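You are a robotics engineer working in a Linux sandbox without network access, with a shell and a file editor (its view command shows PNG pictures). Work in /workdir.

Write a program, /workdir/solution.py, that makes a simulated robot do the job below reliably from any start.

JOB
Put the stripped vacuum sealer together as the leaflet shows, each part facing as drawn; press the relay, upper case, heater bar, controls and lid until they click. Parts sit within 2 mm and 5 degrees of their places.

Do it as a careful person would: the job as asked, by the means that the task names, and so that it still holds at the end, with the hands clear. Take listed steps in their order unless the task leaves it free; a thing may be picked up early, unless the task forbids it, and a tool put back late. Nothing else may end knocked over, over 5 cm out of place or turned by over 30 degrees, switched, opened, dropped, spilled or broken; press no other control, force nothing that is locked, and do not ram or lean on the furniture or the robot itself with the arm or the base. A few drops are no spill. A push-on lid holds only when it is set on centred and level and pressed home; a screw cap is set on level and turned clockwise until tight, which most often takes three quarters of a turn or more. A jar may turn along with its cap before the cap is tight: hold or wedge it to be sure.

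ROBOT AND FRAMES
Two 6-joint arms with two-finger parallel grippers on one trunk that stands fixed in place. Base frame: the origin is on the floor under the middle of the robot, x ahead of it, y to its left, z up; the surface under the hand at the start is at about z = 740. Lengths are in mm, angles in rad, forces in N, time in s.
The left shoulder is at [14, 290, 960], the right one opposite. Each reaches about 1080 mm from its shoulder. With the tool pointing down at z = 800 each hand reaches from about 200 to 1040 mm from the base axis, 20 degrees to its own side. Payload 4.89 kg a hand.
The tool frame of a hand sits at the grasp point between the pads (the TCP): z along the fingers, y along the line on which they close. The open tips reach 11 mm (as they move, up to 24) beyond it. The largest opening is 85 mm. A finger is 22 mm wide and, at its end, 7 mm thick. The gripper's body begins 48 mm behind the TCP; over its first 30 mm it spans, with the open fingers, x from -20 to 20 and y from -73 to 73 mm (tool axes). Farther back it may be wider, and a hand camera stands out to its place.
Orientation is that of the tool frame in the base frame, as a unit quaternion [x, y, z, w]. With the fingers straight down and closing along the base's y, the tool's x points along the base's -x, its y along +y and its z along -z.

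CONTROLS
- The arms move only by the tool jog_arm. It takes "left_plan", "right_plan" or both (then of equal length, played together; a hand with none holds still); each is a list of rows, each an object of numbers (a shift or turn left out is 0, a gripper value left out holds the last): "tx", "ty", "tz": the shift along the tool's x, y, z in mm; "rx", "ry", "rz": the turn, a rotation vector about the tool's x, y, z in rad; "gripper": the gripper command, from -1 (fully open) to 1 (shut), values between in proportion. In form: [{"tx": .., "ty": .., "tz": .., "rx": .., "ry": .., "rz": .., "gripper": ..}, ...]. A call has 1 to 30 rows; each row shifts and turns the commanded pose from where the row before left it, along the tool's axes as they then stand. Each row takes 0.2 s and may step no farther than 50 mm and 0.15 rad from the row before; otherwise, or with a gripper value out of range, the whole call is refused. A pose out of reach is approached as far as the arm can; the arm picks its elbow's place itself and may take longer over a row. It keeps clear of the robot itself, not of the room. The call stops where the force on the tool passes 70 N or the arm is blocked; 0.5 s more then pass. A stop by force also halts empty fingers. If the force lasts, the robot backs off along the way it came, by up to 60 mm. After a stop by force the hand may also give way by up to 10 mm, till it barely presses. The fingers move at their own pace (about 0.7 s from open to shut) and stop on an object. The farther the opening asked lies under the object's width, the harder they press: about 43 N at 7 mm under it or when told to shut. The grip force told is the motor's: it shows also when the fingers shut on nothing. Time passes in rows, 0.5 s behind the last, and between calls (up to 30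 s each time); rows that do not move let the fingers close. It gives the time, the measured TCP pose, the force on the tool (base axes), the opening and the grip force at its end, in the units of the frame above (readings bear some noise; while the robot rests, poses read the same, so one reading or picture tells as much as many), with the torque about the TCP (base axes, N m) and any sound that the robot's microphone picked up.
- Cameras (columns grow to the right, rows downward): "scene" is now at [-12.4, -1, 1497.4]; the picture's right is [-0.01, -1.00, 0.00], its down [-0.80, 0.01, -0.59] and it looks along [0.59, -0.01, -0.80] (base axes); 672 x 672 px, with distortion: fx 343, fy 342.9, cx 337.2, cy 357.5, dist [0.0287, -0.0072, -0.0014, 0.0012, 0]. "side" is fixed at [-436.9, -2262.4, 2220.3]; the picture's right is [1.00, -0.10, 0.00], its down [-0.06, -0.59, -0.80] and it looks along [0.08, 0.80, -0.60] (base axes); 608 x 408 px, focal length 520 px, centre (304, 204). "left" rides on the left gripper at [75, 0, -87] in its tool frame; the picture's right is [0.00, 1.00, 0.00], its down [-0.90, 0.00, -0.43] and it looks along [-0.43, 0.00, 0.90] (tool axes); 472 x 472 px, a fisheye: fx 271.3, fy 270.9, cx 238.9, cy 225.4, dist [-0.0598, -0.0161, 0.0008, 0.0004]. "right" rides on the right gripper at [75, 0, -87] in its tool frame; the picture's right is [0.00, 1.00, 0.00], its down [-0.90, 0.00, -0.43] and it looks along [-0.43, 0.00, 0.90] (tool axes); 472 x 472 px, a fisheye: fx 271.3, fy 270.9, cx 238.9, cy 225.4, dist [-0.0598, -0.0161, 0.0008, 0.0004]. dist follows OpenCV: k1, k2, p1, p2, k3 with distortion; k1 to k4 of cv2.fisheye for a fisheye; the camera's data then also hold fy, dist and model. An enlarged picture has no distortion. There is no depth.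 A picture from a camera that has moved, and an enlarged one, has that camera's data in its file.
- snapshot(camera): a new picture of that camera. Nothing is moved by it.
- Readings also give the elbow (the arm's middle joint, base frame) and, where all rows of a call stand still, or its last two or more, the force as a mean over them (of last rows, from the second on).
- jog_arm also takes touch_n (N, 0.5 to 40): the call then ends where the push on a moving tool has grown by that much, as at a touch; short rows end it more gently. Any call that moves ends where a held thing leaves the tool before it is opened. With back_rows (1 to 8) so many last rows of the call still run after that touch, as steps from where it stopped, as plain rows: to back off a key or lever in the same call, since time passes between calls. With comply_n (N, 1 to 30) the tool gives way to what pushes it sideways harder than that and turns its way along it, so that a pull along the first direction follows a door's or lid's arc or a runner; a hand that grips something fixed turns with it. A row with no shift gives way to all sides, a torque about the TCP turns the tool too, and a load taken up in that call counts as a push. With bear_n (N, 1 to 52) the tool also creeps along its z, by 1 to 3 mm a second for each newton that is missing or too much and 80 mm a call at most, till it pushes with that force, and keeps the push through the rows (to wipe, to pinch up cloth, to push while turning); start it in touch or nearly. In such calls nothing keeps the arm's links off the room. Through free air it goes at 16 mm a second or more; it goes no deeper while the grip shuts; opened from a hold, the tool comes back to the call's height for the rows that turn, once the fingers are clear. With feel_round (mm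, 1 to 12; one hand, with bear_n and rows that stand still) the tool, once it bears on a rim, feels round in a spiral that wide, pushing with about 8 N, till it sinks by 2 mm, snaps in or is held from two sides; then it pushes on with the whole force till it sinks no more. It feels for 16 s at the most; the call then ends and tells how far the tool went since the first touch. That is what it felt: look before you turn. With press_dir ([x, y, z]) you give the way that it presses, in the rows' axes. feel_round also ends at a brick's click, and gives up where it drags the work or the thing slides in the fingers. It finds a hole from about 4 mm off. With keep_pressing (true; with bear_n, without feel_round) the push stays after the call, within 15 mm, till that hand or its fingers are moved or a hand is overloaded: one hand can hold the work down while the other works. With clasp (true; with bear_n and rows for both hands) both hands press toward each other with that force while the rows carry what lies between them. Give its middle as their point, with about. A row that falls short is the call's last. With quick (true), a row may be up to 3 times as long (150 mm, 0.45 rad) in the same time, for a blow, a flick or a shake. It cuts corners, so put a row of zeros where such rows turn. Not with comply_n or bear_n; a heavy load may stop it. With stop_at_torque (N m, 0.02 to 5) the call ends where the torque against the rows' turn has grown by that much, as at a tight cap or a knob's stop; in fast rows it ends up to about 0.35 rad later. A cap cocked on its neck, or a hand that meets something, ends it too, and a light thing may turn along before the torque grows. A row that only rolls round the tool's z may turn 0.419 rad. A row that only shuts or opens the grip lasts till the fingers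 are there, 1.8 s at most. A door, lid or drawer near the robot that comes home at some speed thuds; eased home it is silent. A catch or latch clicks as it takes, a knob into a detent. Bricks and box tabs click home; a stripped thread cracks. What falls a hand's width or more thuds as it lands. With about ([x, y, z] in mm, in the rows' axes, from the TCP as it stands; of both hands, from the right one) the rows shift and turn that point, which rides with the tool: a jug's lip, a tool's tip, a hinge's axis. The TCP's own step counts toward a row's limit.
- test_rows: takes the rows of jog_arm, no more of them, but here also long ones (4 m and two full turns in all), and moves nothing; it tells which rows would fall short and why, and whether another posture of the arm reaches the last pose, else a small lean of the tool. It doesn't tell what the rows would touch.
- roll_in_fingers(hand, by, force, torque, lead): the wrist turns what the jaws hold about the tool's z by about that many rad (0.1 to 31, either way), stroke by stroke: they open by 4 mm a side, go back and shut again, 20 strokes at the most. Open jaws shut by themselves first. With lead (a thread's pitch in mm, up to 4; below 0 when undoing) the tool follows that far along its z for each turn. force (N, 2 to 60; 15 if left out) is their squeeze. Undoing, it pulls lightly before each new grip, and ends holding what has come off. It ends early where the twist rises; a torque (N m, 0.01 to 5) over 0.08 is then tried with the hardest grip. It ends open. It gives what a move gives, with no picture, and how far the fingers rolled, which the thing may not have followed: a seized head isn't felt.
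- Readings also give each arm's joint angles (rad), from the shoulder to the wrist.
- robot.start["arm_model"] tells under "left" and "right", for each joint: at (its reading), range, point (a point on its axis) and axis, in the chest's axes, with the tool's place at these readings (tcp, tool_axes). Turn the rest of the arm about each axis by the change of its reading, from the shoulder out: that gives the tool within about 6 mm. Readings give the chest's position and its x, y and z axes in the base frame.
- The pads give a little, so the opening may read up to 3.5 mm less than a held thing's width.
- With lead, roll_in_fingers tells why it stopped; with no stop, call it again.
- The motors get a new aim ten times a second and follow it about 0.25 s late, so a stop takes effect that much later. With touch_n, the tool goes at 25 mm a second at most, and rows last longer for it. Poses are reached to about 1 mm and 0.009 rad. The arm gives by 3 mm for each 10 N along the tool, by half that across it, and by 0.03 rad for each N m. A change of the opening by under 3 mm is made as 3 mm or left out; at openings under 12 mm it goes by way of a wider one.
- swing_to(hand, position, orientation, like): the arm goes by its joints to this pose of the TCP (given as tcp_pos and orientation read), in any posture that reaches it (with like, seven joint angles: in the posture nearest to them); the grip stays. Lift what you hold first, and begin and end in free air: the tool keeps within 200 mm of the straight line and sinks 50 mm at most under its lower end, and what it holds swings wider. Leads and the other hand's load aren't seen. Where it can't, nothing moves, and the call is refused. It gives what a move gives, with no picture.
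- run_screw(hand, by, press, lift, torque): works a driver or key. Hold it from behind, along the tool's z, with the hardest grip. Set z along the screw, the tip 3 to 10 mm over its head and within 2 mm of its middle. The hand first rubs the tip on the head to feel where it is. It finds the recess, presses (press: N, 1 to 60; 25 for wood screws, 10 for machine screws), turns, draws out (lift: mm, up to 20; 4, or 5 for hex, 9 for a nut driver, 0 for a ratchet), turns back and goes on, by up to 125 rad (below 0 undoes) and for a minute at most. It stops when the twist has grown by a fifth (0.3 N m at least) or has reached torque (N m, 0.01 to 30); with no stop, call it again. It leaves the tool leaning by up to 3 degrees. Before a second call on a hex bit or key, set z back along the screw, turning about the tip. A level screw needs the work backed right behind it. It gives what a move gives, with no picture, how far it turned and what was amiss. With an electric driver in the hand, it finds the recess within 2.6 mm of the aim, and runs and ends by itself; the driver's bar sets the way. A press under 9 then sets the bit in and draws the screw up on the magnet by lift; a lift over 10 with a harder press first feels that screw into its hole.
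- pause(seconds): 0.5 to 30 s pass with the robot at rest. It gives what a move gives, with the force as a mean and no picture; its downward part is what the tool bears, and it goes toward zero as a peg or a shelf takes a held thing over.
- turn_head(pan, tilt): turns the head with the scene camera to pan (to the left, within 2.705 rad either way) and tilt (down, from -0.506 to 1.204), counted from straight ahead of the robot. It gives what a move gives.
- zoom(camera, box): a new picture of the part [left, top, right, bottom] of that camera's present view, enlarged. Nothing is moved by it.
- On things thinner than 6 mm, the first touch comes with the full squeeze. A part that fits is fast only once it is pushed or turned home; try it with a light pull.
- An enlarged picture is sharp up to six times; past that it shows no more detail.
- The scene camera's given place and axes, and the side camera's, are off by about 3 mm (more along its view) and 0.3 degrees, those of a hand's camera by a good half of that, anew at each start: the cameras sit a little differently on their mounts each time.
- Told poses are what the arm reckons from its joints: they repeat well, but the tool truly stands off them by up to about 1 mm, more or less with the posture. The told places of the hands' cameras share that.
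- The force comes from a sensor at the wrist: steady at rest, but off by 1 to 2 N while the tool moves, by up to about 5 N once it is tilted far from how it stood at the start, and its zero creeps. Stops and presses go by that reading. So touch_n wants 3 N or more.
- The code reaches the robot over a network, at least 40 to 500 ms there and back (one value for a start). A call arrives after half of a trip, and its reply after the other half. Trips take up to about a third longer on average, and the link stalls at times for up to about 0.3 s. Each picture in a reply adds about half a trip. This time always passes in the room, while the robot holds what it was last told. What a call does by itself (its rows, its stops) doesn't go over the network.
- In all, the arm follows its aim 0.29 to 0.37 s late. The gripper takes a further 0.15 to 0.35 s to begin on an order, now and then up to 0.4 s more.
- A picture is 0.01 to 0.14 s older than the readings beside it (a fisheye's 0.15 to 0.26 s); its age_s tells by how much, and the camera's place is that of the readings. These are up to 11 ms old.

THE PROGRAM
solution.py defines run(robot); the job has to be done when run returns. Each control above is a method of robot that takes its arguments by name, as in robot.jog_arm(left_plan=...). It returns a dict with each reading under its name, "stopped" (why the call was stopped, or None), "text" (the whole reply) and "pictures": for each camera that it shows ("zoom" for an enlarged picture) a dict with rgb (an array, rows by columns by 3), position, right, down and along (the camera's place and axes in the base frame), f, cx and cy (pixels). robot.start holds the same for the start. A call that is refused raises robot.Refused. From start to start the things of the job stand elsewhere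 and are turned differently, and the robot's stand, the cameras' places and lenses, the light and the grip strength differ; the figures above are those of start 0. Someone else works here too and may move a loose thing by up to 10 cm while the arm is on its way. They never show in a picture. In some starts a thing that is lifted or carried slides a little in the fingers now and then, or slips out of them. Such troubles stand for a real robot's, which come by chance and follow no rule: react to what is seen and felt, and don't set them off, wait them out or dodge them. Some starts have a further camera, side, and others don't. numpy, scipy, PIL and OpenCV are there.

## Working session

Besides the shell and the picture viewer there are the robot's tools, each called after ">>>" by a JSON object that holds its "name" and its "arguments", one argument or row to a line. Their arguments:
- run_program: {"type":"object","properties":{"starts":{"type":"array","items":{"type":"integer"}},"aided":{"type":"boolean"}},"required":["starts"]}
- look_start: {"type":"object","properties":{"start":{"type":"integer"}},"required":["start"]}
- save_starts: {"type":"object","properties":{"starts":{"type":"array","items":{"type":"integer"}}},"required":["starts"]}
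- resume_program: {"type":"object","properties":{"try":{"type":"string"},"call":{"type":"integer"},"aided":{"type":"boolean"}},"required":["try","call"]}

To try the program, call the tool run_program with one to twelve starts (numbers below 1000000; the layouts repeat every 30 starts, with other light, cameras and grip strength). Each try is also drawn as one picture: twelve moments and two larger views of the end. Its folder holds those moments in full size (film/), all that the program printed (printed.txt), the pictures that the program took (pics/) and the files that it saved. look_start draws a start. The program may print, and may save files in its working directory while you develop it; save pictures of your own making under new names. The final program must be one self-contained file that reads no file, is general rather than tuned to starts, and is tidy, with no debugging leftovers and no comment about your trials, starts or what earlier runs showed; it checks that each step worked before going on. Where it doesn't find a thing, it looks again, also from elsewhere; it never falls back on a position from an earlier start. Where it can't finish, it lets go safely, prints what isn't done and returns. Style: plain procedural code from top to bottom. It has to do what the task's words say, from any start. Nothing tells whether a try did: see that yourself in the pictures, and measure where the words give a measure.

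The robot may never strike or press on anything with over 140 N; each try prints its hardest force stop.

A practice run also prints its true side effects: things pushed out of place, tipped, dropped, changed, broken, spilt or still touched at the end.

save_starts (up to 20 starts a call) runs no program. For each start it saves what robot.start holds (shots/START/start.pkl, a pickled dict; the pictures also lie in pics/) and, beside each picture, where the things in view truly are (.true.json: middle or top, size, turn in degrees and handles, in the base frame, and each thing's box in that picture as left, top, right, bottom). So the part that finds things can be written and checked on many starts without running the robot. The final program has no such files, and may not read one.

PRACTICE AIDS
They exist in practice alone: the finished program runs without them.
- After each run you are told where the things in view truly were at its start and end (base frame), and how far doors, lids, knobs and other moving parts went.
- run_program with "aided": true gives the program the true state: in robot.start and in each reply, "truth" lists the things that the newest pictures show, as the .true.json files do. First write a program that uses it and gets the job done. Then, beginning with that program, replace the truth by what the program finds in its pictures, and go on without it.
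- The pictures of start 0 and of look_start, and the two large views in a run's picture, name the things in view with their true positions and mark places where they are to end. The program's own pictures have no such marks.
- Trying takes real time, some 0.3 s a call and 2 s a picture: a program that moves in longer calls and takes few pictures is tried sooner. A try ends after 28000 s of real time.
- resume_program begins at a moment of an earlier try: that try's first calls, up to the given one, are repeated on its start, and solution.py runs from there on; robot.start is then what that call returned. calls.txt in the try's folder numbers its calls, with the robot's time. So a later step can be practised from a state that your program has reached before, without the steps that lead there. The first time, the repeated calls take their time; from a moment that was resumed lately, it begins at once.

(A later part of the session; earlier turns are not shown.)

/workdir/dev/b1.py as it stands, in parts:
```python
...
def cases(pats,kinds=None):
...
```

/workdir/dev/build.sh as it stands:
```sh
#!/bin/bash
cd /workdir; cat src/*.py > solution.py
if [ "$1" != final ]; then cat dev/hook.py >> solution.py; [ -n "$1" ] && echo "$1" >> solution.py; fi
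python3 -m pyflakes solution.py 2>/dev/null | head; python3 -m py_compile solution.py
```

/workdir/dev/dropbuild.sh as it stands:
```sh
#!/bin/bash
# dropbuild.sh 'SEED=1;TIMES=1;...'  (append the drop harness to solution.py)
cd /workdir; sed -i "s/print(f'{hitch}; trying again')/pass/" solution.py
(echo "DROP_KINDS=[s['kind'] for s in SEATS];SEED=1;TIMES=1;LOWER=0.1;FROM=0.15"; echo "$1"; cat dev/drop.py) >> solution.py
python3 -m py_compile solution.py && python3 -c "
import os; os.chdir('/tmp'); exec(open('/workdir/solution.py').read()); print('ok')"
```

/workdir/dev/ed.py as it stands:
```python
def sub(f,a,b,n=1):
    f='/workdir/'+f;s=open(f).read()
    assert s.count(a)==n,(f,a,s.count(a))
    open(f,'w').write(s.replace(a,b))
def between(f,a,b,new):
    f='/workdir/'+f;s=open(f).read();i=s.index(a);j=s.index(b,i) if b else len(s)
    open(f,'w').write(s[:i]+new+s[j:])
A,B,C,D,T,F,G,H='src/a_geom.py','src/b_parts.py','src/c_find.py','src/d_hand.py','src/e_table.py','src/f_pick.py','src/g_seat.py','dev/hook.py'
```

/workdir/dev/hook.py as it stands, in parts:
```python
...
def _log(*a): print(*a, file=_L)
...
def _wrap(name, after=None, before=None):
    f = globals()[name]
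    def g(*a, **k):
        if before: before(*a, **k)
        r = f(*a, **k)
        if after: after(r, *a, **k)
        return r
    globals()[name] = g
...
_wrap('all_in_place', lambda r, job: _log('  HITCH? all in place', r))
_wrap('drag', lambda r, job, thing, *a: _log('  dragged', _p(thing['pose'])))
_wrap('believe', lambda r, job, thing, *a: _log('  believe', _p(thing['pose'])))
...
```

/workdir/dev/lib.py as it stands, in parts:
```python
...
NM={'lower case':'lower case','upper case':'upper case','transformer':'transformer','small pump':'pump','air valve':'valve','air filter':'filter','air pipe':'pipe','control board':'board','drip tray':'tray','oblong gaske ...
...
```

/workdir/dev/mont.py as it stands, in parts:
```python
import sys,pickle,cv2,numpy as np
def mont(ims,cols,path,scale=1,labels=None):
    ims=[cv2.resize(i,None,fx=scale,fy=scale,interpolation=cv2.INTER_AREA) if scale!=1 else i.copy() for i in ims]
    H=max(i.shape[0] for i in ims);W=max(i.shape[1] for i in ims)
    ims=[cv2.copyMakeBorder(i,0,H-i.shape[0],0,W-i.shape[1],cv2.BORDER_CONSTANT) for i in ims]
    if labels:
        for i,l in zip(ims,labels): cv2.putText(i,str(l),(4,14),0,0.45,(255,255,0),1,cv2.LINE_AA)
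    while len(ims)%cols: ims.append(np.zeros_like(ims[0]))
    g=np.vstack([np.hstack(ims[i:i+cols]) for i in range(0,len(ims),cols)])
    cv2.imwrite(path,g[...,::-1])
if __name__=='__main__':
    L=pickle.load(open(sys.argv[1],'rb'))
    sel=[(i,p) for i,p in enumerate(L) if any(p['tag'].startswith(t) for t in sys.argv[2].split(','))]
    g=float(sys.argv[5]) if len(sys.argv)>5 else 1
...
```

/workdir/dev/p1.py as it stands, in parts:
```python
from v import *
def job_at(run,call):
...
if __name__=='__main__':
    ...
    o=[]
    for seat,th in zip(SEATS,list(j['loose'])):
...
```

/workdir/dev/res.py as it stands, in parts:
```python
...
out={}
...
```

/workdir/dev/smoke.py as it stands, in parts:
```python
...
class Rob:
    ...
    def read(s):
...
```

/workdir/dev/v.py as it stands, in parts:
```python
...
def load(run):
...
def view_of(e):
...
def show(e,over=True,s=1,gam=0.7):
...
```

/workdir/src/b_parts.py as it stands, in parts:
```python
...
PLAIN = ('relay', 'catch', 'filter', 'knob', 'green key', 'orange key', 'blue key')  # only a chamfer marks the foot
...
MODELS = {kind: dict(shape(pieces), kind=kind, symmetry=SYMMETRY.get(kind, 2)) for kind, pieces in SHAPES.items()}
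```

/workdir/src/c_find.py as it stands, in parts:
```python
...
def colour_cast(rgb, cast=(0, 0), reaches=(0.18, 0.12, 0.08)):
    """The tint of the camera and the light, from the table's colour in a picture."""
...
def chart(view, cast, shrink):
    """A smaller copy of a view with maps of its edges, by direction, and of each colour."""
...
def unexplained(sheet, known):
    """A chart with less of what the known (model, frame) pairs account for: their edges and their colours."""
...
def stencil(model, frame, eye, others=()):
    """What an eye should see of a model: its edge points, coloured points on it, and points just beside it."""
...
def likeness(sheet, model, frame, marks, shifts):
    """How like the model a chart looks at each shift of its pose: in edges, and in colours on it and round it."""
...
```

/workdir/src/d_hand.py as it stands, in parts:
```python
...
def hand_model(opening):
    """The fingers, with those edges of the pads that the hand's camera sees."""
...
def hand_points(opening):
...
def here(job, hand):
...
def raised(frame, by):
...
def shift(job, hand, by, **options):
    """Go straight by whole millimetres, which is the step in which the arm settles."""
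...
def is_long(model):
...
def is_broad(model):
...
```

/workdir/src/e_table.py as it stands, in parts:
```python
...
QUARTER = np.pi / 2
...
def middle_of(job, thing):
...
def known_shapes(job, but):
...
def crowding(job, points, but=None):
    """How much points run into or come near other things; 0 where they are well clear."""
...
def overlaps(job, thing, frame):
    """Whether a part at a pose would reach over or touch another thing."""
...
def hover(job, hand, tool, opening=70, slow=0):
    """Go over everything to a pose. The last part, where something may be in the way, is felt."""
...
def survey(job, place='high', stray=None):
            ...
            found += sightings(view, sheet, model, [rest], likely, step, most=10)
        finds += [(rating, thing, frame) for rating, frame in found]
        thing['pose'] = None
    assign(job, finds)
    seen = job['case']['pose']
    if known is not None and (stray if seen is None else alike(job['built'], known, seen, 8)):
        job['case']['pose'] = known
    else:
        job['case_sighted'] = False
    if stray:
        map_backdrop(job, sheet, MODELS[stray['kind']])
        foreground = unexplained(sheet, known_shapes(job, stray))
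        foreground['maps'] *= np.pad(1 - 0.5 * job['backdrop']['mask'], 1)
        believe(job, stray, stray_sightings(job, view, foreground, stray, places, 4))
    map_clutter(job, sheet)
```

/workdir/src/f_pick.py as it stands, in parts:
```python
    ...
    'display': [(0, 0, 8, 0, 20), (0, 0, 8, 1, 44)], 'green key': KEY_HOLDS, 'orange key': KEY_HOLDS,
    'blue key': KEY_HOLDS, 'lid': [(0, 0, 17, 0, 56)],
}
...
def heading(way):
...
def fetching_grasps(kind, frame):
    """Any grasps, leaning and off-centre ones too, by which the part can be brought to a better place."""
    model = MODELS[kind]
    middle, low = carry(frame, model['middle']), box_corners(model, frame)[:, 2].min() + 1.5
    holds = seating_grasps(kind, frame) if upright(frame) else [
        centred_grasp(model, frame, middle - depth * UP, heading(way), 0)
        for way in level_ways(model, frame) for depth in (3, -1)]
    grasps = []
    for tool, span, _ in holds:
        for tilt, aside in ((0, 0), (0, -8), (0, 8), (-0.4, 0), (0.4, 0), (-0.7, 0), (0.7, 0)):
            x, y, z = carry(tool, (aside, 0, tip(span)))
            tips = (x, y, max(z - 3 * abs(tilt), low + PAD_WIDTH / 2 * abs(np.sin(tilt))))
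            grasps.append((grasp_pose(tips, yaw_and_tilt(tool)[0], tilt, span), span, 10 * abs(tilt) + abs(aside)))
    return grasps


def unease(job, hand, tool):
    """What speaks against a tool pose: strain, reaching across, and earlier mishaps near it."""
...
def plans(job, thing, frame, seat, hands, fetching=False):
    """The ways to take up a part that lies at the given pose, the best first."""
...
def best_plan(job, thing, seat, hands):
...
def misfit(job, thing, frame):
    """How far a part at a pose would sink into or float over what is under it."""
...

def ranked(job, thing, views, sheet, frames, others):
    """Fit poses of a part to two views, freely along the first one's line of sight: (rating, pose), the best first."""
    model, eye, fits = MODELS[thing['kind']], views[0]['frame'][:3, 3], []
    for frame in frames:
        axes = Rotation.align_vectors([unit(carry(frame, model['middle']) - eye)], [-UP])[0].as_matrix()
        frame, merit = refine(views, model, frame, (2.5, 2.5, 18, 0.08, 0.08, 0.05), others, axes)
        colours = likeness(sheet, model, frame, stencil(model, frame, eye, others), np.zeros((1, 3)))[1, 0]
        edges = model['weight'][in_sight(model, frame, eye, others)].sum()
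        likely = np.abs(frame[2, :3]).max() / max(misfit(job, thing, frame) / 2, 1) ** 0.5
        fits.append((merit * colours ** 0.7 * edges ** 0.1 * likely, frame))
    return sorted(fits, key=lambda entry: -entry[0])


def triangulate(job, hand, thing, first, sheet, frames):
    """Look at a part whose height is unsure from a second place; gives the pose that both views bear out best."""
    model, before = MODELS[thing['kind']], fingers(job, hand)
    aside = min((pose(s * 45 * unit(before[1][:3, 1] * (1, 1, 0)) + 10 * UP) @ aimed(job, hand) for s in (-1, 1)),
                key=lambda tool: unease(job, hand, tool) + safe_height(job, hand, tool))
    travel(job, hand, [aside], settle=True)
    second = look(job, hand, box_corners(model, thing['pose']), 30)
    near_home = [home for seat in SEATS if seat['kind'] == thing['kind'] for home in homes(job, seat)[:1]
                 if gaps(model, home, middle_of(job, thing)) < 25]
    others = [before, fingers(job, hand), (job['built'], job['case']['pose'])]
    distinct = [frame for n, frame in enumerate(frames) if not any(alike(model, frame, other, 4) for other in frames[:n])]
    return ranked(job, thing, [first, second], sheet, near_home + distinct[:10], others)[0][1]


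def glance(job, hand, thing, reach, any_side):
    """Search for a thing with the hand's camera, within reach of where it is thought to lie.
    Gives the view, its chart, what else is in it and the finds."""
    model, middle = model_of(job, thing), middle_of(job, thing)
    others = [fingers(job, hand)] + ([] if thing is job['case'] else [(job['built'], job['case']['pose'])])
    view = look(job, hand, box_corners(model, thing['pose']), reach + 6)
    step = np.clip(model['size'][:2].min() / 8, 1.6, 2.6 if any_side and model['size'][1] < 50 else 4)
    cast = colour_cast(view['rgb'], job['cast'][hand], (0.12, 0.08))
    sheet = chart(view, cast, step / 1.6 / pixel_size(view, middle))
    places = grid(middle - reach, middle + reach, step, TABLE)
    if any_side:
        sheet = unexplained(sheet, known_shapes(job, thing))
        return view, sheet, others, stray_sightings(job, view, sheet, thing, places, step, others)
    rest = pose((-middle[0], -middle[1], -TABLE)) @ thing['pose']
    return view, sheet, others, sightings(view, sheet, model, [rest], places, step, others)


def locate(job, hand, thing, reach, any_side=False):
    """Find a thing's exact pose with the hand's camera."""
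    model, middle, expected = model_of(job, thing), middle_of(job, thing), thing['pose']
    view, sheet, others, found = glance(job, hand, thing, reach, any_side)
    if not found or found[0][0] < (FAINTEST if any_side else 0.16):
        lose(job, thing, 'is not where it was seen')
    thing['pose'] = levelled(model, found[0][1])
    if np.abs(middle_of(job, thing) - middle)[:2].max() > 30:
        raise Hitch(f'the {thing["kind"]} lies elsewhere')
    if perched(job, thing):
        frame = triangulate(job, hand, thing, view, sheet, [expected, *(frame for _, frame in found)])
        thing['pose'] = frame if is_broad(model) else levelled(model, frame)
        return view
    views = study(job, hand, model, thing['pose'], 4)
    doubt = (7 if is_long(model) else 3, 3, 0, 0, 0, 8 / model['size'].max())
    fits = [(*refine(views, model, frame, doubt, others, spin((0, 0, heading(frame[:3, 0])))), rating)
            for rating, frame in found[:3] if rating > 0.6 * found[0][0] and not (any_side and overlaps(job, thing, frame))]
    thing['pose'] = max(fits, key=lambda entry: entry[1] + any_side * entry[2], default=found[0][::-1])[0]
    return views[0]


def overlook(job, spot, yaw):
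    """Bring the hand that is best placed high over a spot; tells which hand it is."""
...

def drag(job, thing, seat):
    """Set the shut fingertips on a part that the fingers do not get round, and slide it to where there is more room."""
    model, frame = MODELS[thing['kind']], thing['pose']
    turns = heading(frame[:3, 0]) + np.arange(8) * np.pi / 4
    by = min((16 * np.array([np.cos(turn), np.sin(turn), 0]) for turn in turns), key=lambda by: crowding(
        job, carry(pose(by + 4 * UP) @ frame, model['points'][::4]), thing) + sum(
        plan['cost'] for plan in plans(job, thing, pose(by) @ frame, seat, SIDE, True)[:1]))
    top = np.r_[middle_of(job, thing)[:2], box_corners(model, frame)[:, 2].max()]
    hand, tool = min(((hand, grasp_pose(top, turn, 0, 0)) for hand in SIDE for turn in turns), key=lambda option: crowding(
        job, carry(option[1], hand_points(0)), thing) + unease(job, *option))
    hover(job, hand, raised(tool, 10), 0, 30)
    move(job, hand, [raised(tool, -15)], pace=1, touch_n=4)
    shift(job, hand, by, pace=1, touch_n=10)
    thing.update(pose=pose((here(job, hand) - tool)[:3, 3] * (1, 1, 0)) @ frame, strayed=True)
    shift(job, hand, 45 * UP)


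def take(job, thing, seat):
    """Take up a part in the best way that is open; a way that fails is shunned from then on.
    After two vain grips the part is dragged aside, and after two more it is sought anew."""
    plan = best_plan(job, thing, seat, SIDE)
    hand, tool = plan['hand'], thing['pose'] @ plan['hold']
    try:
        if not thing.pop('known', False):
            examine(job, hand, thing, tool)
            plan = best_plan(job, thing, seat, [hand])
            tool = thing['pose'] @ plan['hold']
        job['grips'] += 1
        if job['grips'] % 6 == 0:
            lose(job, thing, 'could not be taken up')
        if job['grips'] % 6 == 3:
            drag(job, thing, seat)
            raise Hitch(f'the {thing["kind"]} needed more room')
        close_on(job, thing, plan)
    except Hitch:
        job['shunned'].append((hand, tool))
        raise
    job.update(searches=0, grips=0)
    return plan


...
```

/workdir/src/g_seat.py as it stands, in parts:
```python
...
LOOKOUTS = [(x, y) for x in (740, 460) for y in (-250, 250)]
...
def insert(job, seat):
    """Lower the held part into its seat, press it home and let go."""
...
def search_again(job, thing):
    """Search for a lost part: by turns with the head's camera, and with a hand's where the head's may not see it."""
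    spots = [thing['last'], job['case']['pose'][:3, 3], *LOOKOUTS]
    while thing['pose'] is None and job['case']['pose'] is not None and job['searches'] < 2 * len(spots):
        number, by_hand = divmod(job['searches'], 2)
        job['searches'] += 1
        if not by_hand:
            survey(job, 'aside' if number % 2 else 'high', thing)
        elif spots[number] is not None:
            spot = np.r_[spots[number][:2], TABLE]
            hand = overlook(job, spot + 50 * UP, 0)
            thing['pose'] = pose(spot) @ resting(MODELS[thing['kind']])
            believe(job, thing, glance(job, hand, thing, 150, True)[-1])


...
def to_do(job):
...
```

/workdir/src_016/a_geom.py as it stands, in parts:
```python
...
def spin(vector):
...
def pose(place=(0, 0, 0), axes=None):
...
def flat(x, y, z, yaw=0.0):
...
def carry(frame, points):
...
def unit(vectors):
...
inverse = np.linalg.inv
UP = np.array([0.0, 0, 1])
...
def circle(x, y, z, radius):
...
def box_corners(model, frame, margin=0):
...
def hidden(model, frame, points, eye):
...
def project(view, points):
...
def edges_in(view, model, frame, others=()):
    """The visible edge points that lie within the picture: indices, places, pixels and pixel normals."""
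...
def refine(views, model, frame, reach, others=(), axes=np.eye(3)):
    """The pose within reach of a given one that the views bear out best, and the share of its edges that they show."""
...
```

```bash
cd /workdir/dev; cat > a3.py <<'EOF'
# features of rival poses in any-side locates, with the truth's tilt
import lib
from p1 import *
G_=lib.__dict__
NM.update({'blue key top':'blue key','display module':'display','timer knob':'knob','dark lid':'lid'})
out=[]
for r in sys.argv[2:]:
  for d in sorted(glob.glob(f'/workdir/runs/{r}*')):
    run=d.split('/')[-1];L=load(run);V=L['views']
    for e in V:
        if not e['tag'].startswith('locate') or not e['fits'] or not V[e['id']-1]['tag'].startswith('locate') or V[e['id']-1]['fits']: continue
        nm,f0,ref,m,who=max(e['fits'],key=lambda f:f[3])
        if nm=='built' or nm in PLAIN: continue
        model=MODELS[nm];mid=carry(ref,model['middle'])
        tr=[t for t in e['truth'] or [] if NM.get(t['name'])==nm and np.linalg.norm(np.array(t['centre'])-mid)<12]
        if not tr: continue
        tilt=tr[0]['tilt']
        if tilt<20 and nm not in('tray','heater','display') and e['id']%3: continue
        call=max(c for c in L['states'] if c<=e['call']);j=job_at(run,call);j['refuted']=[]
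        if not j['case_sighted']: j['case']['pose']=max(V[6]['fits'],key=lambda f:f[3])[2]
        vs=[view_of(e)]+([view_of(V[e['id']+1])] if is_long(model) else [])
        G_['look']=lambda *a:view_of(V[e['id']-1])
        G_['fingers']=lambda *a:(hand_model(e['width']),e['tool'])
        th=[t for t in j['loose'] if t['kind']==nm][0];th.update(pose=ref,strayed=True)
        view,sheet,others,found=glance(j,e['hand'],th,20,True)
        rows=[]
        for rating,frame in found[:6]:
            if rating<.5*found[0][0] or overlaps(j,th,frame): continue
            doubt=(7 if is_long(model) else 3,3,0,0,0,8/model['size'].max())
            f,merit=refine(vs,model,frame,doubt,others,spin((0,0,heading(frame[:3,0]))))
            W=sum(model['weight'][edges_in(v,model,f,others)[0]].sum() for v in vs)
            ed,col=likeness(sheet,model,f,stencil(model,f,view['frame'][:3,3],others),np.zeros((1,3)))[:,0]
            rows.append(dict(z=f[:3,2],x=f[:3,0],rating=rating,merit=merit,W=W,ed=ed,col=col))
        out.append(dict(run=run,id=e['id'],kind=nm,tilt=tilt,yaw=tr[0]['yaw'],rows=rows))
pickle.dump(out,open(sys.argv[1],'wb'))
EOF
(timeout 560 python3 a3.py /tmp/f1.pkl 029 030 031 & timeout 560 python3 a3.py /tmp/f2.pkl 024 021_start0 021_start2; wait); ls -la /tmp/f?.pkl
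```

```text
-rw-r--r-- 1 agent agent 36222 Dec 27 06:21 /tmp/f1.pkl
-rw-r--r-- 1 agent agent 39108 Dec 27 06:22 /tmp/f2.pkl
```

```bash
cd /workdir/dev; cat > a4.py <<'EOF'
import pickle,numpy as np,sys
O=sum((pickle.load(open(f,'rb')) for f in ('/tmp/f1.pkl','/tmp/f2.pkl')),[])
O=[o for o in O if o['rows']]
def cls(z): return int(round(np.degrees(np.arccos(np.clip(z[2],-1,1)))/90))
def ok(o,r):
    if cls(r['z'])!=int(round(o['tilt']/90)): return False
    return True
if len(sys.argv)>1:
  for o in O:
    if o['kind'] in sys.argv[1].split(','):
        seen=[];s=''
        for r in o['rows']:
            if any(r['z']@z>.9 for z in seen): continue
            seen.append(r['z']);a=np.radians(o['yaw'])
            s+=' | %d%s r%.2f m%.2f W%.0f c%.2f'%(cls(r['z'])*90,'' if cls(r['z'])!=1 else '+-'[int(r['z']@(-np.sin(a),np.cos(a),0)<0)],r['rating'],r['merit'],r['W'],r['col'])
        print(o['run'][:3],o['id'],o['kind'],o['tilt'],s)
for name,f in dict(now=lambda r:r['merit']+r['rating'],rating=lambda r:r['rating'],
    **{'b%.1f p%.1f q%.1f'%(b,p,q):(lambda r,b=b,p=p,q=q:(r['merit']-b)*r['W']**p*r['col']**q) for b in(0,.2,.3,.4) for p in(.3,.6,1) for q in (1,2)}).items():
    bad=[o['kind'][:4]+str(o['tilt']) for o in O if not ok(o,max(o['rows'],key=f))]
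    print(name,len(bad),len(O),' '.join(bad))
EOF
python3 a4.py tray,heater
```

```text
029 25 tray 0  | 0 r0.84 m0.84 W88 c0.89 | 180 r0.62 m0.90 W42 c0.90 | 90- r0.51 m0.59 W51 c0.80 | 90+ r0.43 m0.59 W51 c0.83
029 31 tray 0  | 0 r0.86 m0.71 W88 c0.92 | 180 r0.65 m0.85 W42 c0.91 | 90- r0.52 m0.57 W51 c0.90 | 90+ r0.51 m0.58 W51 c0.82
029 36 tray 0  | 0 r0.45 m0.60 W165 c0.55 | 180 r0.39 m0.70 W96 c0.60 | 90+ r0.35 m0.56 W174 c0.54 | 90- r0.29 m0.62 W106 c0.56
029 43 tray 180  | 180 r0.67 m0.84 W42 c0.81 | 90+ r0.47 m0.58 W51 c0.85 | 90- r0.44 m0.57 W51 c0.84 | 0 r0.40 m0.43 W89 c0.85
029 50 tray 0  | 0 r0.70 m0.73 W88 c0.80 | 180 r0.65 m0.83 W42 c0.81 | 90- r0.50 m0.56 W51 c0.79 | 90+ r0.45 m0.55 W51 c0.76
029 57 tray 180  | 180 r0.79 m0.86 W42 c0.97 | 90+ r0.50 m0.53 W51 c0.91 | 90- r0.47 m0.52 W51 c0.89
029 64 tray 0  | 0 r0.59 m0.75 W88 c0.79 | 180 r0.51 m0.84 W42 c0.81 | 90+ r0.43 m0.59 W51 c0.74 | 90- r0.42 m0.60 W51 c0.72
029 72 heater 0  | 0 r0.50 m0.93 W75 c0.70 | 90- r0.36 m0.78 W101 c0.49 | 90+ r0.29 m0.63 W61 c0.52
029 78 heater 90  | 90- r0.36 m0.78 W139 c0.53 | 180 r0.33 m0.62 W194 c0.54 | 90+ r0.30 m0.72 W213 c0.47
029 83 heater 90  | 90- r0.39 m0.75 W139 c0.59 | 180 r0.34 m0.61 W194 c0.57 | 90+ r0.32 m0.71 W213 c0.53
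029 90 heater 180  | 180 r0.63 m0.79 W93 c0.87 | 90+ r0.52 m0.56 W72 c0.79 | 90- r0.50 m0.60 W72 c0.74
029 97 heater 0  | 0 r0.63 m0.87 W87 c0.78 | 90- r0.37 m0.79 W135 c0.43 | 180 r0.36 m0.52 W94 c0.63
030 1 tray 0  | 0 r0.73 m0.76 W88 c0.77 | 180 r0.64 m0.90 W43 c0.77 | 90+ r0.50 m0.59 W51 c0.79 | 90- r0.44 m0.59 W51 c0.70
024 70 tray 0  | 0 r0.85 m0.83 W88 c0.97 | 180 r0.79 m0.88 W43 c0.97
024 76 tray 0  | 0 r0.83 m0.82 W88 c0.94 | 180 r0.75 m0.85 W43 c0.94 | 90+ r0.43 m0.58 W51 c0.83
024 84 heater 0  | 0 r0.49 m0.90 W122 c0.63 | 180 r0.36 m0.56 W93 c0.48 | 90- r0.35 m0.60 W72 c0.47
024 90 heater 0  | 0 r0.50 m0.86 W122 c0.61 | 90- r0.35 m0.63 W72 c0.50 | 90+ r0.33 m0.48 W136 c0.50
024 65 tray 0  | 0 r0.70 m0.76 W88 c0.77 | 180 r0.64 m0.85 W43 c0.77 | 90+ r0.48 m0.56 W51 c0.64 | 90- r0.44 m0.59 W51 c0.71
024 75 tray 0  | 0 r0.61 m0.75 W89 c0.69 | 180 r0.58 m0.85 W43 c0.70 | 90- r0.44 m0.61 W51 c0.66
024 82 tray 180  | 180 r0.62 m0.77 W43 c0.78 | 90+ r0.50 m0.52 W51 c0.77 | 90- r0.43 m0.53 W51 c0.76 | 0 r0.36 m0.42 W89 c0.81
024 89 tray 0  | 0 r0.58 m0.69 W88 c0.71 | 180 r0.58 m0.81 W42 c0.77 | 90+ r0.44 m0.54 W51 c0.68 | 90- r0.38 m0.58 W51 c0.65
024 96 tray 179  | 180 r0.61 m0.73 W42 c0.78 | 90+ r0.46 m0.51 W51 c0.77 | 90- r0.43 m0.51 W51 c0.75 | 0 r0.37 m0.41 W89 c0.80
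024 110 heater 0  | 0 r0.50 m0.84 W75 c0.66 | 180 r0.39 m0.57 W94 c0.56 | 90- r0.37 m0.75 W136 c0.43 | 90+ r0.32 m0.73 W90 c0.46
024 115 heater 0  | 0 r0.51 m0.85 W75 c0.66 | 180 r0.34 m0.56 W129 c0.48 | 90- r0.33 m0.78 W136 c0.41
024 125 heater 0  | 90- r0.36 m0.72 W87 c0.43 | 90+ r0.33 m0.62 W62 c0.49 | 0 r0.31 m0.85 W76 c0.64 | 180 r0.29 m0.60 W130 c0.46
024 132 heater 90  | 90- r0.58 m0.70 W73 c0.85 | 90+ r0.56 m0.72 W73 c0.83 | 180 r0.47 m0.52 W94 c0.81
024 139 heater 0  | 0 r0.58 m0.84 W75 c0.78 | 180 r0.38 m0.50 W94 c0.56 | 90+ r0.33 m0.64 W101 c0.40
024 85 tray 0  | 0 r0.76 m0.73 W88 c0.82 | 180 r0.68 m0.87 W42 c0.82 | 90+ r0.51 m0.60 W52 c0.85 | 90- r0.44 m0.60 W52 c0.79
now 12 86 tray0 tray0 tray0 tray0 disp180 tray0 tray0 tray0 tray0 pipe180 pipe180 pipe180
rating 5 86 disp180 heat0 pipe180 pipe180 pipe180
b0.0 p0.3 q1.0 5 86 tray0 tray0 pipe180 pipe180 pipe180
b0.0 p0.3 q2.0 5 86 tray0 tray0 pipe180 pipe180 pipe180
b0.0 p0.6 q1.0 3 86 pipe180 pipe180 pipe180
b0.0 p0.6 q2.0 4 86 heat90 pipe180 pipe180 pipe180
b0.0 p1.0 q1.0 9 86 tray180 heat0 tray180 tray179 heat0 heat0 pipe180 pipe180 pipe180
b0.0 p1.0 q2.0 7 86 tray180 heat90 tray180 tray179 pipe180 pipe180 pipe180
b0.2 p0.3 q1.0 8 86 tray0 tray0 tray0 tray0 tray0 pipe180 pipe180 pipe180
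b0.2 p0.3 q2.0 8 86 tray0 tray0 tray0 tray0 tray0 pipe180 pipe180 pipe180
b0.2 p0.6 q1.0 3 86 pipe180 pipe180 pipe180
b0.2 p0.6 q2.0 4 86 tray0 pipe180 pipe180 pipe180
b0.2 p1.0 q1.0 4 86 heat0 pipe180 pipe180 pipe180
b0.2 p1.0 q2.0 3 86 pipe180 pipe180 pipe180
b0.3 p0.3 q1.0 8 86 tray0 tray0 tray0 tray0 tray0 pipe180 pipe180 pipe180
b0.3 p0.3 q2.0 10 86 tray0 tray0 tray0 tray0 tray0 tray0 tray0 pipe180 pipe180 pipe180
b0.3 p0.6 q1.0 4 86 tray0 pipe180 pipe180 pipe180
b0.3 p0.6 q2.0 4 86 tray0 pipe180 pipe180 pipe180
b0.3 p1.0 q1.0 4 86 heat0 pipe180 pipe180 pipe180
b0.3 p1.0 q2.0 3 86 pipe180 pipe180 pipe180
b0.4 p0.3 q1.0 11 86 tray0 tray0 tray0 tray0 tray0 tray0 tray0 tray0 pipe180 pipe180 pipe180
b0.4 p0.3 q2.0 11 86 tray0 tray0 tray0 tray0 tray0 tray0 tray0 tray0 pipe180 pipe180 pipe180
b0.4 p0.6 q1.0 4 86 tray0 pipe180 pipe180 pipe180
b0.4 p0.6 q2.0 5 86 tray0 tray0 pipe180 pipe180 pipe180
b0.4 p1.0 q1.0 3 86 pipe180 pipe180 pipe180
b0.4 p1.0 q2.0 4 86 tray0 pipe180 pipe180 pipe180
```

```bash
cd /workdir/dev; cat b1.py
```

```text
# two-view benchmark of perched parts: b1.py RUN[,RUN] [kinds]
import lib
from p1 import *
G_=lib.__dict__
def cases(pats,kinds=None):
  for d in sorted(x for p in pats.split(',') for x in glob.glob(f'/workdir/runs/{p}*')):
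    run=d.split('/')[-1];L=load(run);V=L['views']
    for e2 in V:
        if 'first' not in e2: continue
        e=V[e2['first']];kind=e['tag'].split(':')[1]
        if kinds and kind not in kinds: continue
        call=max(c for c in L['states'] if c<=e['call']);j=job_at(run,call);j['refuted']=[];j['case']['pose']=e2['case']
        sv=[x for x in V[:e['id']] if 'things' in x][-1]
        if sv['done']==e['done']:
            ps=list(sv['things'])
            for t in j['loose']:
                k=[n for n,(a,b) in enumerate(ps) if a==t['kind']];t['pose']=ps.pop(k[0])[1] if k else None
        tr=[t for t in (e['truth'] or [])+(e2['truth'] or []) if NM.get(t['name'])==kind]
        v=view_of(e);mid=carry(e2['found'][0][1],MODELS[kind]['middle'])
        th=min([t for t in j['loose'] if t['kind']==kind],key=lambda t:1e9 if t['pose'] is None else np.linalg.norm(middle_of(j,t)-mid))
        if th['pose'] is None or np.linalg.norm(middle_of(j,th)-mid)>45: th['pose']=e2['found'][0][1]
        th['strayed']=True;th['pose']=e2.get('expected',th['pose'])
        yield run,e,e2,j,th,min(tr,key=lambda t:np.linalg.norm(t['centre']-mid)) if tr else None
if __name__=='__main__':
  bad=0;n=0
  for run,e,e2,j,th,tr in cases(sys.argv[1],sys.argv[2].split(',') if len(sys.argv)>2 else None):
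    vs=[view_of(e),view_of(e2)];tools=[e['tool']];model=MODELS[th['kind']];out=[]
    G_['look']=lambda *a:vs.pop(0)
    G_['fingers']=lambda *a:(hand_model(e['width']),tools[-1])
    G_['aimed']=lambda *a:tools[-1]
    G_['unease']=G_['safe_height']=lambda *a:0
    G_['travel']=lambda *a,**k:tools.append(e2['tool'])
    G_['study']=lambda *a:[view_of(e)]
    _p=G_.setdefault('_perched',perched)
    _r=G_.setdefault('_ranked',G_.get('ranked'));keep=[]
    if _r: G_['ranked']=lambda *a:(keep.extend(_r(*a)),keep)[1]
    t0=time.time()
    try: locate(j,e['hand'],th,45,True);res=''
    except Hitch as h: res=str(h)[-16:]
    def d(f):
        c=box_corners(model,f);m=c.mean(0)
        return (np.linalg.norm(m[:2]-tr['centre'][:2]),m[2]-tr['centre'][2],np.degrees(np.arccos(f[2,2].clip(-1,1)))) if tr else (0,m[2],np.degrees(np.arccos(f[2,2].clip(-1,1))))
    err=d(th['pose']) if th['pose'] is not None else (99,99,0);ok=not tr or (err[0]<4 and abs(err[1])<4);bad+=not ok;n+=1
    print(run[:3]+run[9:],e['id'],th['kind'],'tilt',tr and tr['tilt'],'ok ' if ok else 'BAD','d%.0f z%.0f t%.0f'%err,res,'|',' '.join('%.0f(%.0f,%.0f,%.0f)'%(100*x,*d(f)) for x,f in keep[:4]),'%.0fs'%(time.time()-t0),flush=True)
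  print(bad,'bad of',n)
```

```bash
cd /workdir/dev; cat > b2.py <<'EOF'
from b1 import *
import lib,collections
G_=lib.__dict__
NM.update({'blue key top':'blue key','display module':'display','timer knob':'knob','dark lid':'lid'})
O=[];cnt=collections.Counter()
for run,e,e2,j,th,tr in cases(sys.argv[2]):
    model=MODELS[th['kind']]
    if not tr or np.linalg.norm((tr['centre']-middle_of(j,th))[:2])>40: continue
    cnt[run,th['kind']]+=1
    if cnt[run,th['kind']]>3: continue
    vs=[view_of(e),view_of(e2)];tools=[e['tool']];rows=[]
    G_['look']=lambda *a:vs.pop(0)
    G_['fingers']=lambda *a:(hand_model(e['width']),tools[-1])
    G_['aimed']=lambda *a:tools[-1]
    G_['unease']=G_['safe_height']=lambda *a:0
    G_['travel']=lambda *a,**k:tools.append(e2['tool'])
    def rk(job,thing,views,sheet,frames,others):
        eye=views[0]['frame'][:3,3]
        sheet2=chart(views[1],colour_cast(views[1]['rgb'],job['cast'][e['hand']],(0.12,0.08)),2)
        for frame in frames:
            axes=Rotation.align_vectors([unit(carry(frame,model['middle'])-eye)],[-UP])[0].as_matrix()
            f,merit=refine(views,model,frame,(2.5,2.5,18,0.08,0.08,0.05),others,axes)
            col=likeness(sheet,model,f,stencil(model,f,eye,others),np.zeros((1,3)))[1,0]
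            col2=likeness(sheet2,model,f,stencil(model,f,views[1]['frame'][:3,3],others),np.zeros((1,3)))[1,0]
            m=box_corners(model,f).mean(0)
            rows.append(dict(merit=merit,col=col,col2=col2,W=sum(model['weight'][edges_in(v,model,f,others)[0]].sum() for v in views),lean=np.abs(f[2,:3]).max(),mis=misfit(job,thing,f),d=np.linalg.norm(m[:2]-tr['centre'][:2]),dz=m[2]-tr['centre'][2],t=np.degrees(np.arccos(f[2,2].clip(-1,1)))))
        return [(0,frames[0])]
    G_['ranked']=rk
    view,sheet,others,found=glance(j,e['hand'],th,45,True)
    triangulate(j,e['hand'],th,view,sheet,[th['pose'],*(f for _,f in found)])
    O.append(dict(run=run,id=e['id'],kind=th['kind'],tilt=tr['tilt'],rows=rows));pickle.dump(O,open(sys.argv[1],'wb'))
EOF
(timeout 570 python3 b2.py /tmp/g1.pkl 021 & timeout 570 python3 b2.py /tmp/g2.pkl 030,031,032,029,024; wait)
cat > b3.py <<'EOF'
import pickle,numpy as np,sys,itertools
O=sum((pickle.load(open(f,'rb')) for f in ('/tmp/g1.pkl','/tmp/g2.pkl')),[])
PL=('relay','catch','filter','knob','green key','orange key','blue key')
def ok(o,r): return r['d']<4 and abs(r['dz'])<4 and (o['kind'] in PL or abs(r['t']-o['tilt'])<25 or (o['kind']=='pipe' and abs(180-r['t']-o['tilt'])<25))
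print(len(O),'no right hypothesis:',[(o['run'][:3],o['id'],o['kind']) for o in O if not any(ok(o,r) for r in o['rows'])])
O=[o for o in O if any(ok(o,r) for r in o['rows'])]
res=[]
for b,p,q,q2,mp in itertools.product((0,.2,.3),(.1,.4,.8),(.35,.7,1.5),(0,.7),(.25,.5,1)):
    f=lambda r:max(r['merit']-b,.01)*r['W']**p*r['col']**q*r['col2']**q2*r['lean']/max(r['mis']/2,1)**mp
    mar=[np.log(max(f(r) for r in o['rows'] if ok(o,r))+1e-9)-np.log(max([f(r) for r in o['rows'] if not ok(o,r)]+[1e-9])+1e-9) for o in O]
    res.append((sum(1/(1+np.exp(np.clip(np.array(mar)*15,-50,50)))),(b,p,q,q2,mp),[o['kind'][:4]+o['run'][:3]+':%d'%o['id'] for o,m in zip(O,mar) if m<0]))
for r in sorted(res)[:10]+[r for r in res if r[1] in((0,.1,.7,0,.5),(.2,.8,1.5,0,.5),(.2,.8,1.5,0,1))]: print('%.1f'%r[0],*r[1:])
EOF
python3 b3.py
```

```text
37 no right hypothesis: [('031', 35, 'knob')]
1.2 (0.3, 0.8, 0.35, 0, 1) []
1.2 (0.3, 0.8, 0.7, 0, 1) []
1.2 (0.3, 0.8, 0.35, 0, 0.5) []
1.3 (0.3, 0.8, 0.7, 0, 0.5) []
1.3 (0.3, 0.8, 0.35, 0.7, 1) []
1.4 (0.3, 0.8, 0.35, 0.7, 0.5) []
1.4 (0.2, 0.8, 0.35, 0, 1) []
1.4 (0.3, 0.8, 1.5, 0, 1) []
1.4 (0.2, 0.8, 0.35, 0, 0.5) []
1.4 (0.3, 0.8, 0.7, 0.7, 1) []
4.6 (0, 0.1, 0.7, 0, 0.5) ['tray024:90', 'tray024:93', 'tray030:6', 'tray030:8']
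3.1 (0.2, 0.8, 1.5, 0, 0.5) ['tran021:47']
2.7 (0.2, 0.8, 1.5, 0, 1) ['tran021:47']
```

```bash
cd /workdir/dev; sed -i 's/for b,p,q,q2,mp in itertools.product(.*/for b,p,q,q2,mp in itertools.product((.2,.25,.3),(.7,.8),(.7,1,1.2),(0,),(.5,)):/; s/^for r in sorted(res).*/for r in res: print("%.1f"%r[0],*r[1:])/' b3.py; python3 b3.py; sed -i 's/for b in(0,.2,.3,.4) for p in(.3,.6,1) for q in (1,2)/for b in(.2,.25,.3) for p in(.7,.8) for q in (.7,1,1.2)/; s/b%.1f p/b%.2f p/' a4.py; python3 a4.py | sed 's/pipe180//g'
```

```text
37 no right hypothesis: [('031', 35, 'knob')]
1.5 (0.2, 0.7, 0.7, 0, 0.5) []
1.7 (0.2, 0.7, 1, 0, 0.5) []
2.1 (0.2, 0.7, 1.2, 0, 0.5) ['tran021:47']
1.5 (0.2, 0.8, 0.7, 0, 0.5) []
1.8 (0.2, 0.8, 1, 0, 0.5) ['tran021:47']
2.2 (0.2, 0.8, 1.2, 0, 0.5) ['tran021:47']
1.4 (0.25, 0.7, 0.7, 0, 0.5) []
1.5 (0.25, 0.7, 1, 0, 0.5) []
1.6 (0.25, 0.7, 1.2, 0, 0.5) []
1.3 (0.25, 0.8, 0.7, 0, 0.5) []
1.4 (0.25, 0.8, 1, 0, 0.5) []
1.6 (0.25, 0.8, 1.2, 0, 0.5) []
1.4 (0.3, 0.7, 0.7, 0, 0.5) []
1.4 (0.3, 0.7, 1, 0, 0.5) []
1.4 (0.3, 0.7, 1.2, 0, 0.5) []
1.3 (0.3, 0.8, 0.7, 0, 0.5) []
1.3 (0.3, 0.8, 1, 0, 0.5) []
1.3 (0.3, 0.8, 1.2, 0, 0.5) []
now 12 86 tray0 tray0 tray0 tray0 disp180 tray0 tray0 tray0 tray0   
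rating 5 86 disp180 heat0   
b0.20 p0.7 q0.7 3 86   
b0.20 p0.7 q1.0 3 86   
b0.20 p0.7 q1.2 3 86   
b0.20 p0.8 q0.7 5 86 heat0 heat0   
b0.20 p0.8 q1.0 3 86   
b0.20 p0.8 q1.2 3 86   
b0.25 p0.7 q0.7 3 86   
b0.25 p0.7 q1.0 3 86   
b0.25 p0.7 q1.2 3 86   
b0.25 p0.8 q0.7 5 86 heat0 heat0   
b0.25 p0.8 q1.0 3 86   
b0.25 p0.8 q1.2 3 86   
b0.30 p0.7 q0.7 3 86   
b0.30 p0.7 q1.0 3 86   
b0.30 p0.7 q1.2 3 86   
b0.30 p0.8 q0.7 4 86 heat0   
b0.30 p0.8 q1.0 3 86   
b0.30 p0.8 q1.2 3 86   
```

```bash
cd /workdir; python3 - <<'EOF'
import sys;sys.path.insert(0,'dev')
from v import *
A=load('032')['views'];B=load('031')['views']
ims=[]
for e,p in ((A[6],[(597,-41,752),(717,120,752)]),(A[9],[(597,-41,752)]),(B[4],[(616,48,810)])):
    im=show(e,False,1.1);v=view_of(e)
    for q in p: cv2.circle(im,tuple(int(x*1.1) for x in project(v,np.array(q,float))),28,(255,0,0),1)
    ims.append(im)
mont(ims,3,'pics/m.png',1,['a','b','c'])
EOF
```

```text
(no output)
```

View /workdir/pics/m.png

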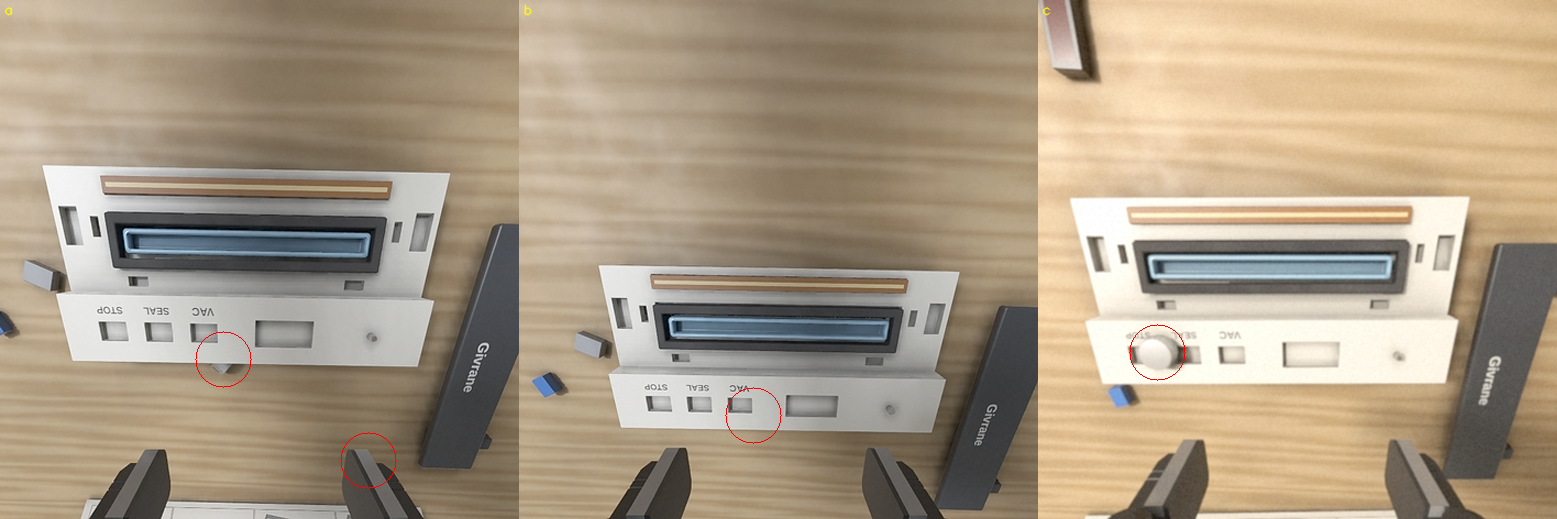

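```bash
cd /workdir/dev; python3 a4.py display | head -14
```

```text
031 143 display 0  | 0 r0.51 m0.58 W46 c0.68
031 147 display 90  | 90+ r0.53 m0.63 W38 c0.80 | 90- r0.52 m0.70 W33 c0.76
031 150 display 90  | 90+ r0.59 m0.62 W38 c0.79 | 90- r0.54 m0.64 W38 c0.74
031 153 display 90  | 90+ r0.51 m0.64 W38 c0.76 | 90- r0.49 m0.60 W38 c0.78
031 159 display 90  | 90+ r0.52 m0.63 W38 c0.74 | 90- r0.41 m0.59 W38 c0.71
031 162 display 180  | 180 r0.36 m0.57 W52 c0.90 | 90- r0.32 m0.56 W38 c0.80 | 90+ r0.30 m0.54 W38 c0.78
031 165 display 90  | 90+ r0.53 m0.65 W38 c0.76 | 90- r0.48 m0.57 W38 c0.78
031 171 display 90  | 90+ r0.51 m0.65 W38 c0.77 | 90- r0.46 m0.59 W38 c0.75
031 177 display 90  | 90+ r0.50 m0.66 W38 c0.75 | 90- r0.46 m0.62 W38 c0.76
031 183 display 90  | 90+ r0.50 m0.65 W38 c0.72 | 90- r0.46 m0.61 W38 c0.77
031 186 display 180  | 90+ r0.30 m0.54 W38 c0.81 | 90- r0.25 m0.44 W38 c0.71 | 180 r0.24 m0.58 W52 c0.90
031 189 display 90  | 90+ r0.46 m0.68 W38 c0.74 | 90- r0.44 m0.68 W38 c0.73
031 192 display 180  | 180 r0.46 m0.61 W52 c0.90 | 90+ r0.32 m0.53 W38 c0.82 | 90- r0.29 m0.56 W33 c0.77
031 195 display 90  | 90+ r0.53 m0.66 W38 c0.78 | 90- r0.51 m0.64 W38 c0.71
```

```bash
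cd /workdir/dev; cat > /tmp/e3.py <<'EOF'
from ed import *
between(F,'def ranked(job','def triangulate','''def evidence(views, sheet, model, frame, merit, others):
    """How well a fitted pose explains the views: by its colours, and the more the more of its edges show."""
    edges = sum(model['weight'][edges_in(view, model, frame, others)[0]].sum() for view in views)
    colours = likeness(sheet, model, frame, stencil(model, frame, sheet['frame'][:3, 3], others), np.zeros((1, 3)))[1, 0]
    return max(merit - 0.3, 0.01) * edges ** 0.7 * colours


def ranked(job, thing, views, sheet, frames, others):
    """Fit poses of a part to two views, freely along the first one's line of sight: (rating, pose), the best first."""
    model, eye, fits = MODELS[thing['kind']], views[0]['frame'][:3, 3], []
    for frame in frames:
        axes = Rotation.align_vectors([unit(carry(frame, model['middle']) - eye)], [-UP])[0].as_matrix()
        frame, merit = refine(views, model, frame, (2.5, 2.5, 18, 0.08, 0.08, 0.05), others, axes)
        likely = np.abs(frame[2, :3]).max() / max(misfit(job, thing, frame) / 2, 1) ** 0.5
        fits.append((likely * evidence(views, sheet, model, frame, merit, others), frame))
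    return sorted(fits, key=lambda entry: -entry[0])


''')
between(F,'    fits = [(*refine(views, model, frame, doubt','    return views[0]','''    fits = []
    for rating, frame in found[:6 if any_side else 3]:
        if rating > 0.55 * found[0][0] and not (any_side and overlaps(job, thing, frame)):
            frame, merit = refine(views, model, frame, doubt, others, spin((0, 0, heading(frame[:3, 0]))))
            reversed_since = frame[:2, 2] @ expected[:2, 2] < -0.7
            fits.append((evidence(views, sheet, model, frame, merit, others) / (1 + 0.5 * reversed_since)
                         if any_side else merit, frame))
    thing['pose'] = max(fits, key=lambda entry: entry[0], default=found[0])[1]
''')
sub(F,'''        sheet = unexplained(sheet, known_shapes(job, thing))
        return view''','''        sheet = unexplained(sheet, known_shapes(job, thing))
        places = places[~hidden(*others[0], places, view['frame'][:3, 3])]
        return view''')
between(F,'def drag(job','def take(job','''def push(job, thing, seat):
    """Push a part that the fingers do not get round, with their shut tips, to where there is more room."""
    model, frame = MODELS[thing['kind']], thing['pose']
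    corners, options = box_corners(model, frame), []
    turns = heading(frame[:3, np.abs(frame[2, :2]).argmin()]) + QUARTER * np.arange(4)
    for way in (np.array([np.cos(turn), np.sin(turn), 0]) for turn in turns):
        tips = np.r_[middle_of(job, thing)[:2], corners[:, 2].min() + 5] - (np.ptp(corners @ way) / 2 + 14) * way
        cost, hand, tool = min(((crowding(job, carry(tool, hand_points(0))) + unease(job, hand, tool), hand, tool)
                                for hand in SIDE for tool in (grasp_pose(tips, turn, 0, 0) for turn in turns)),
                               key=lambda option: option[0])
        for far in (18, 36, 54, 72):
            after = pose(far * way) @ frame
            cost += 5 + crowding(job, carry(raised(after, 5), model['points'][::4]), thing) / 3
            options.append((cost + sum(plan['cost'] for plan in plans(job, thing, after, seat, SIDE, True)[:1]),
                            hand, tool, (far + 5) * way))
    _, hand, tool, by = min(options, key=lambda option: option[0])
    hover(job, hand, tool, 0, 40)
    shift(job, hand, by, pace=2, touch_n=6)
    thing.update(pose=pose((here(job, hand) - tool)[:3, 3] - 5 * unit(by)) @ frame, strayed=True)
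    shift(job, hand, 45 * UP - 3 * unit(by))


''')
sub(F,"the part is dragged aside","the part is pushed aside")
sub(F,"            drag(job, thing, seat)","            push(job, thing, seat)")
sub(H,"_wrap('drag', lambda r, job, thing, *a: _log('  dragged'","_wrap('push', lambda r, job, thing, *a: _log('  pushed'")
sub(F,'''    grasps = []
    for tool, span, _ in holds:
        for tilt, aside in ((0, 0), (0, -8), (0, 8), (-0.4, 0), (0.4, 0), (-0.7, 0), (0.7, 0)):
''','''    grasps, ends = [], [-0.43, 0.43] if is_long(model) and not is_broad(model) else []
    for tool, span, _ in holds:
        asides = [0, -8, 8] + [end * np.ptp(box_corners(model, frame) @ tool[:3, 0]) for end in ends]
        for tilt, aside in [(0, aside) for aside in asides] + [(tilt, 0) for tilt in (-0.4, 0.4, -0.7, 0.7)]:
''')
sub(F,"span, 10 * abs(tilt) + abs(aside)))","span,\n                           10 * abs(tilt) + min(abs(aside), 15)))")
sub(G,'''    spots = [thing['last'], job['case']['pose'][:3, 3], *LOOKOUTS]
''','''    corners = box_corners(job['built'], job['case']['pose'])
    spots = [thing['last'], (corners[:, 0].max(), corners[:, 1].mean()), corners.mean(0), *LOOKOUTS]
''')
sub(G,"hand = overlook(job, spot + 50 * UP, 0)","hand = overlook(job, spot + 50 * UP, QUARTER)")
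EOF
python3 -c "import sys;sys.path.insert(0,'.');exec(open('/tmp/e3.py').read())"; cat > /tmp/t.py <<'EOF'
import sys;sys.path.insert(0,'/workdir/dev')
import lib
from p1 import *
G_=lib.__dict__
j=job_at('024_start8',375);j.update(detour=40);seat=to_do(j)[0];th=[t for t in j['loose'] if t['kind']=='tray'][0];C=j['case']['pose']
G_['hover']=lambda job,hand,tool,*a:(j.update(T=tool),print('at',hand,(inverse(C)@tool)[:3,3]))
G_['shift']=lambda job,hand,by,**k:(print('by',by@C[:3,:3]),j.update(T=pose(by)@j['T']))
G_['here']=lambda *a:j['T']
for x,y in((30,2),(-5,4),(60,-20)):
    th.update(pose=C@flat(x,y,42),strayed=True);t0=time.time()
    print('before',best_plan(j,th,seat,SIDE)['cost']);push(j,th,seat);p=best_plan(j,th,seat,SIDE);print('after',p['cost'],p['hold'][:3,3],time.time()-t0)
EOF
python3 /tmp/t.py; python3 smoke.py 024_start8 375 89 90 91
```

```text
before 225.53223852010618
at left [-74.     2.    71.03]
by [59. -0.  0.]
by [-3.  0. 45.]
after 55.79334080170061 [77.4   0.   31.75] 1.62471342086792
before 346.41745769614323
at left [99.    4.   71.03]
by [-77.   0.   0.]
by [ 3. -0. 45.]
after 59.082936312184856 [-77.4    0.    31.75] 1.6050024032592773
before 41.68332321890103
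at left [164.   -20.    71.03]
by [-23.   0.   0.]
by [ 3.  0. 45.]
after 41.8954865548907 [-0.    0.   31.75] 1.5007457733154297
believe [('0.42*0.88', array([545.,  65., 779.])), ('0.38*0.88', array([551.,  58., 784.])), ('0.38*0.92', array([530.,  71., 808.])), ('0.38*0.88', array([544.,  71., 786.]))] [545.57  64.85 779.4 ]
6.423678874969482
the tray was not between the fingers False {'left': (array([543.,  65., 812.]), array([ 0., -0., -1.])), 'right': (array([ 420., -660., 1030.]), array([ 0.,  0., -1.]))}
```

```bash
cd /workdir; bash dev/build.sh; bash dev/dropbuild.sh 'SEED=2;DROP_KINDS=[s["kind"] for s in SEATS[7:]]'; python3 dev/res.py 024_start8:375 024_start4:736; python3 -m py_compile solution.py
```

```text
ok
[770.0, 1642.0]
```

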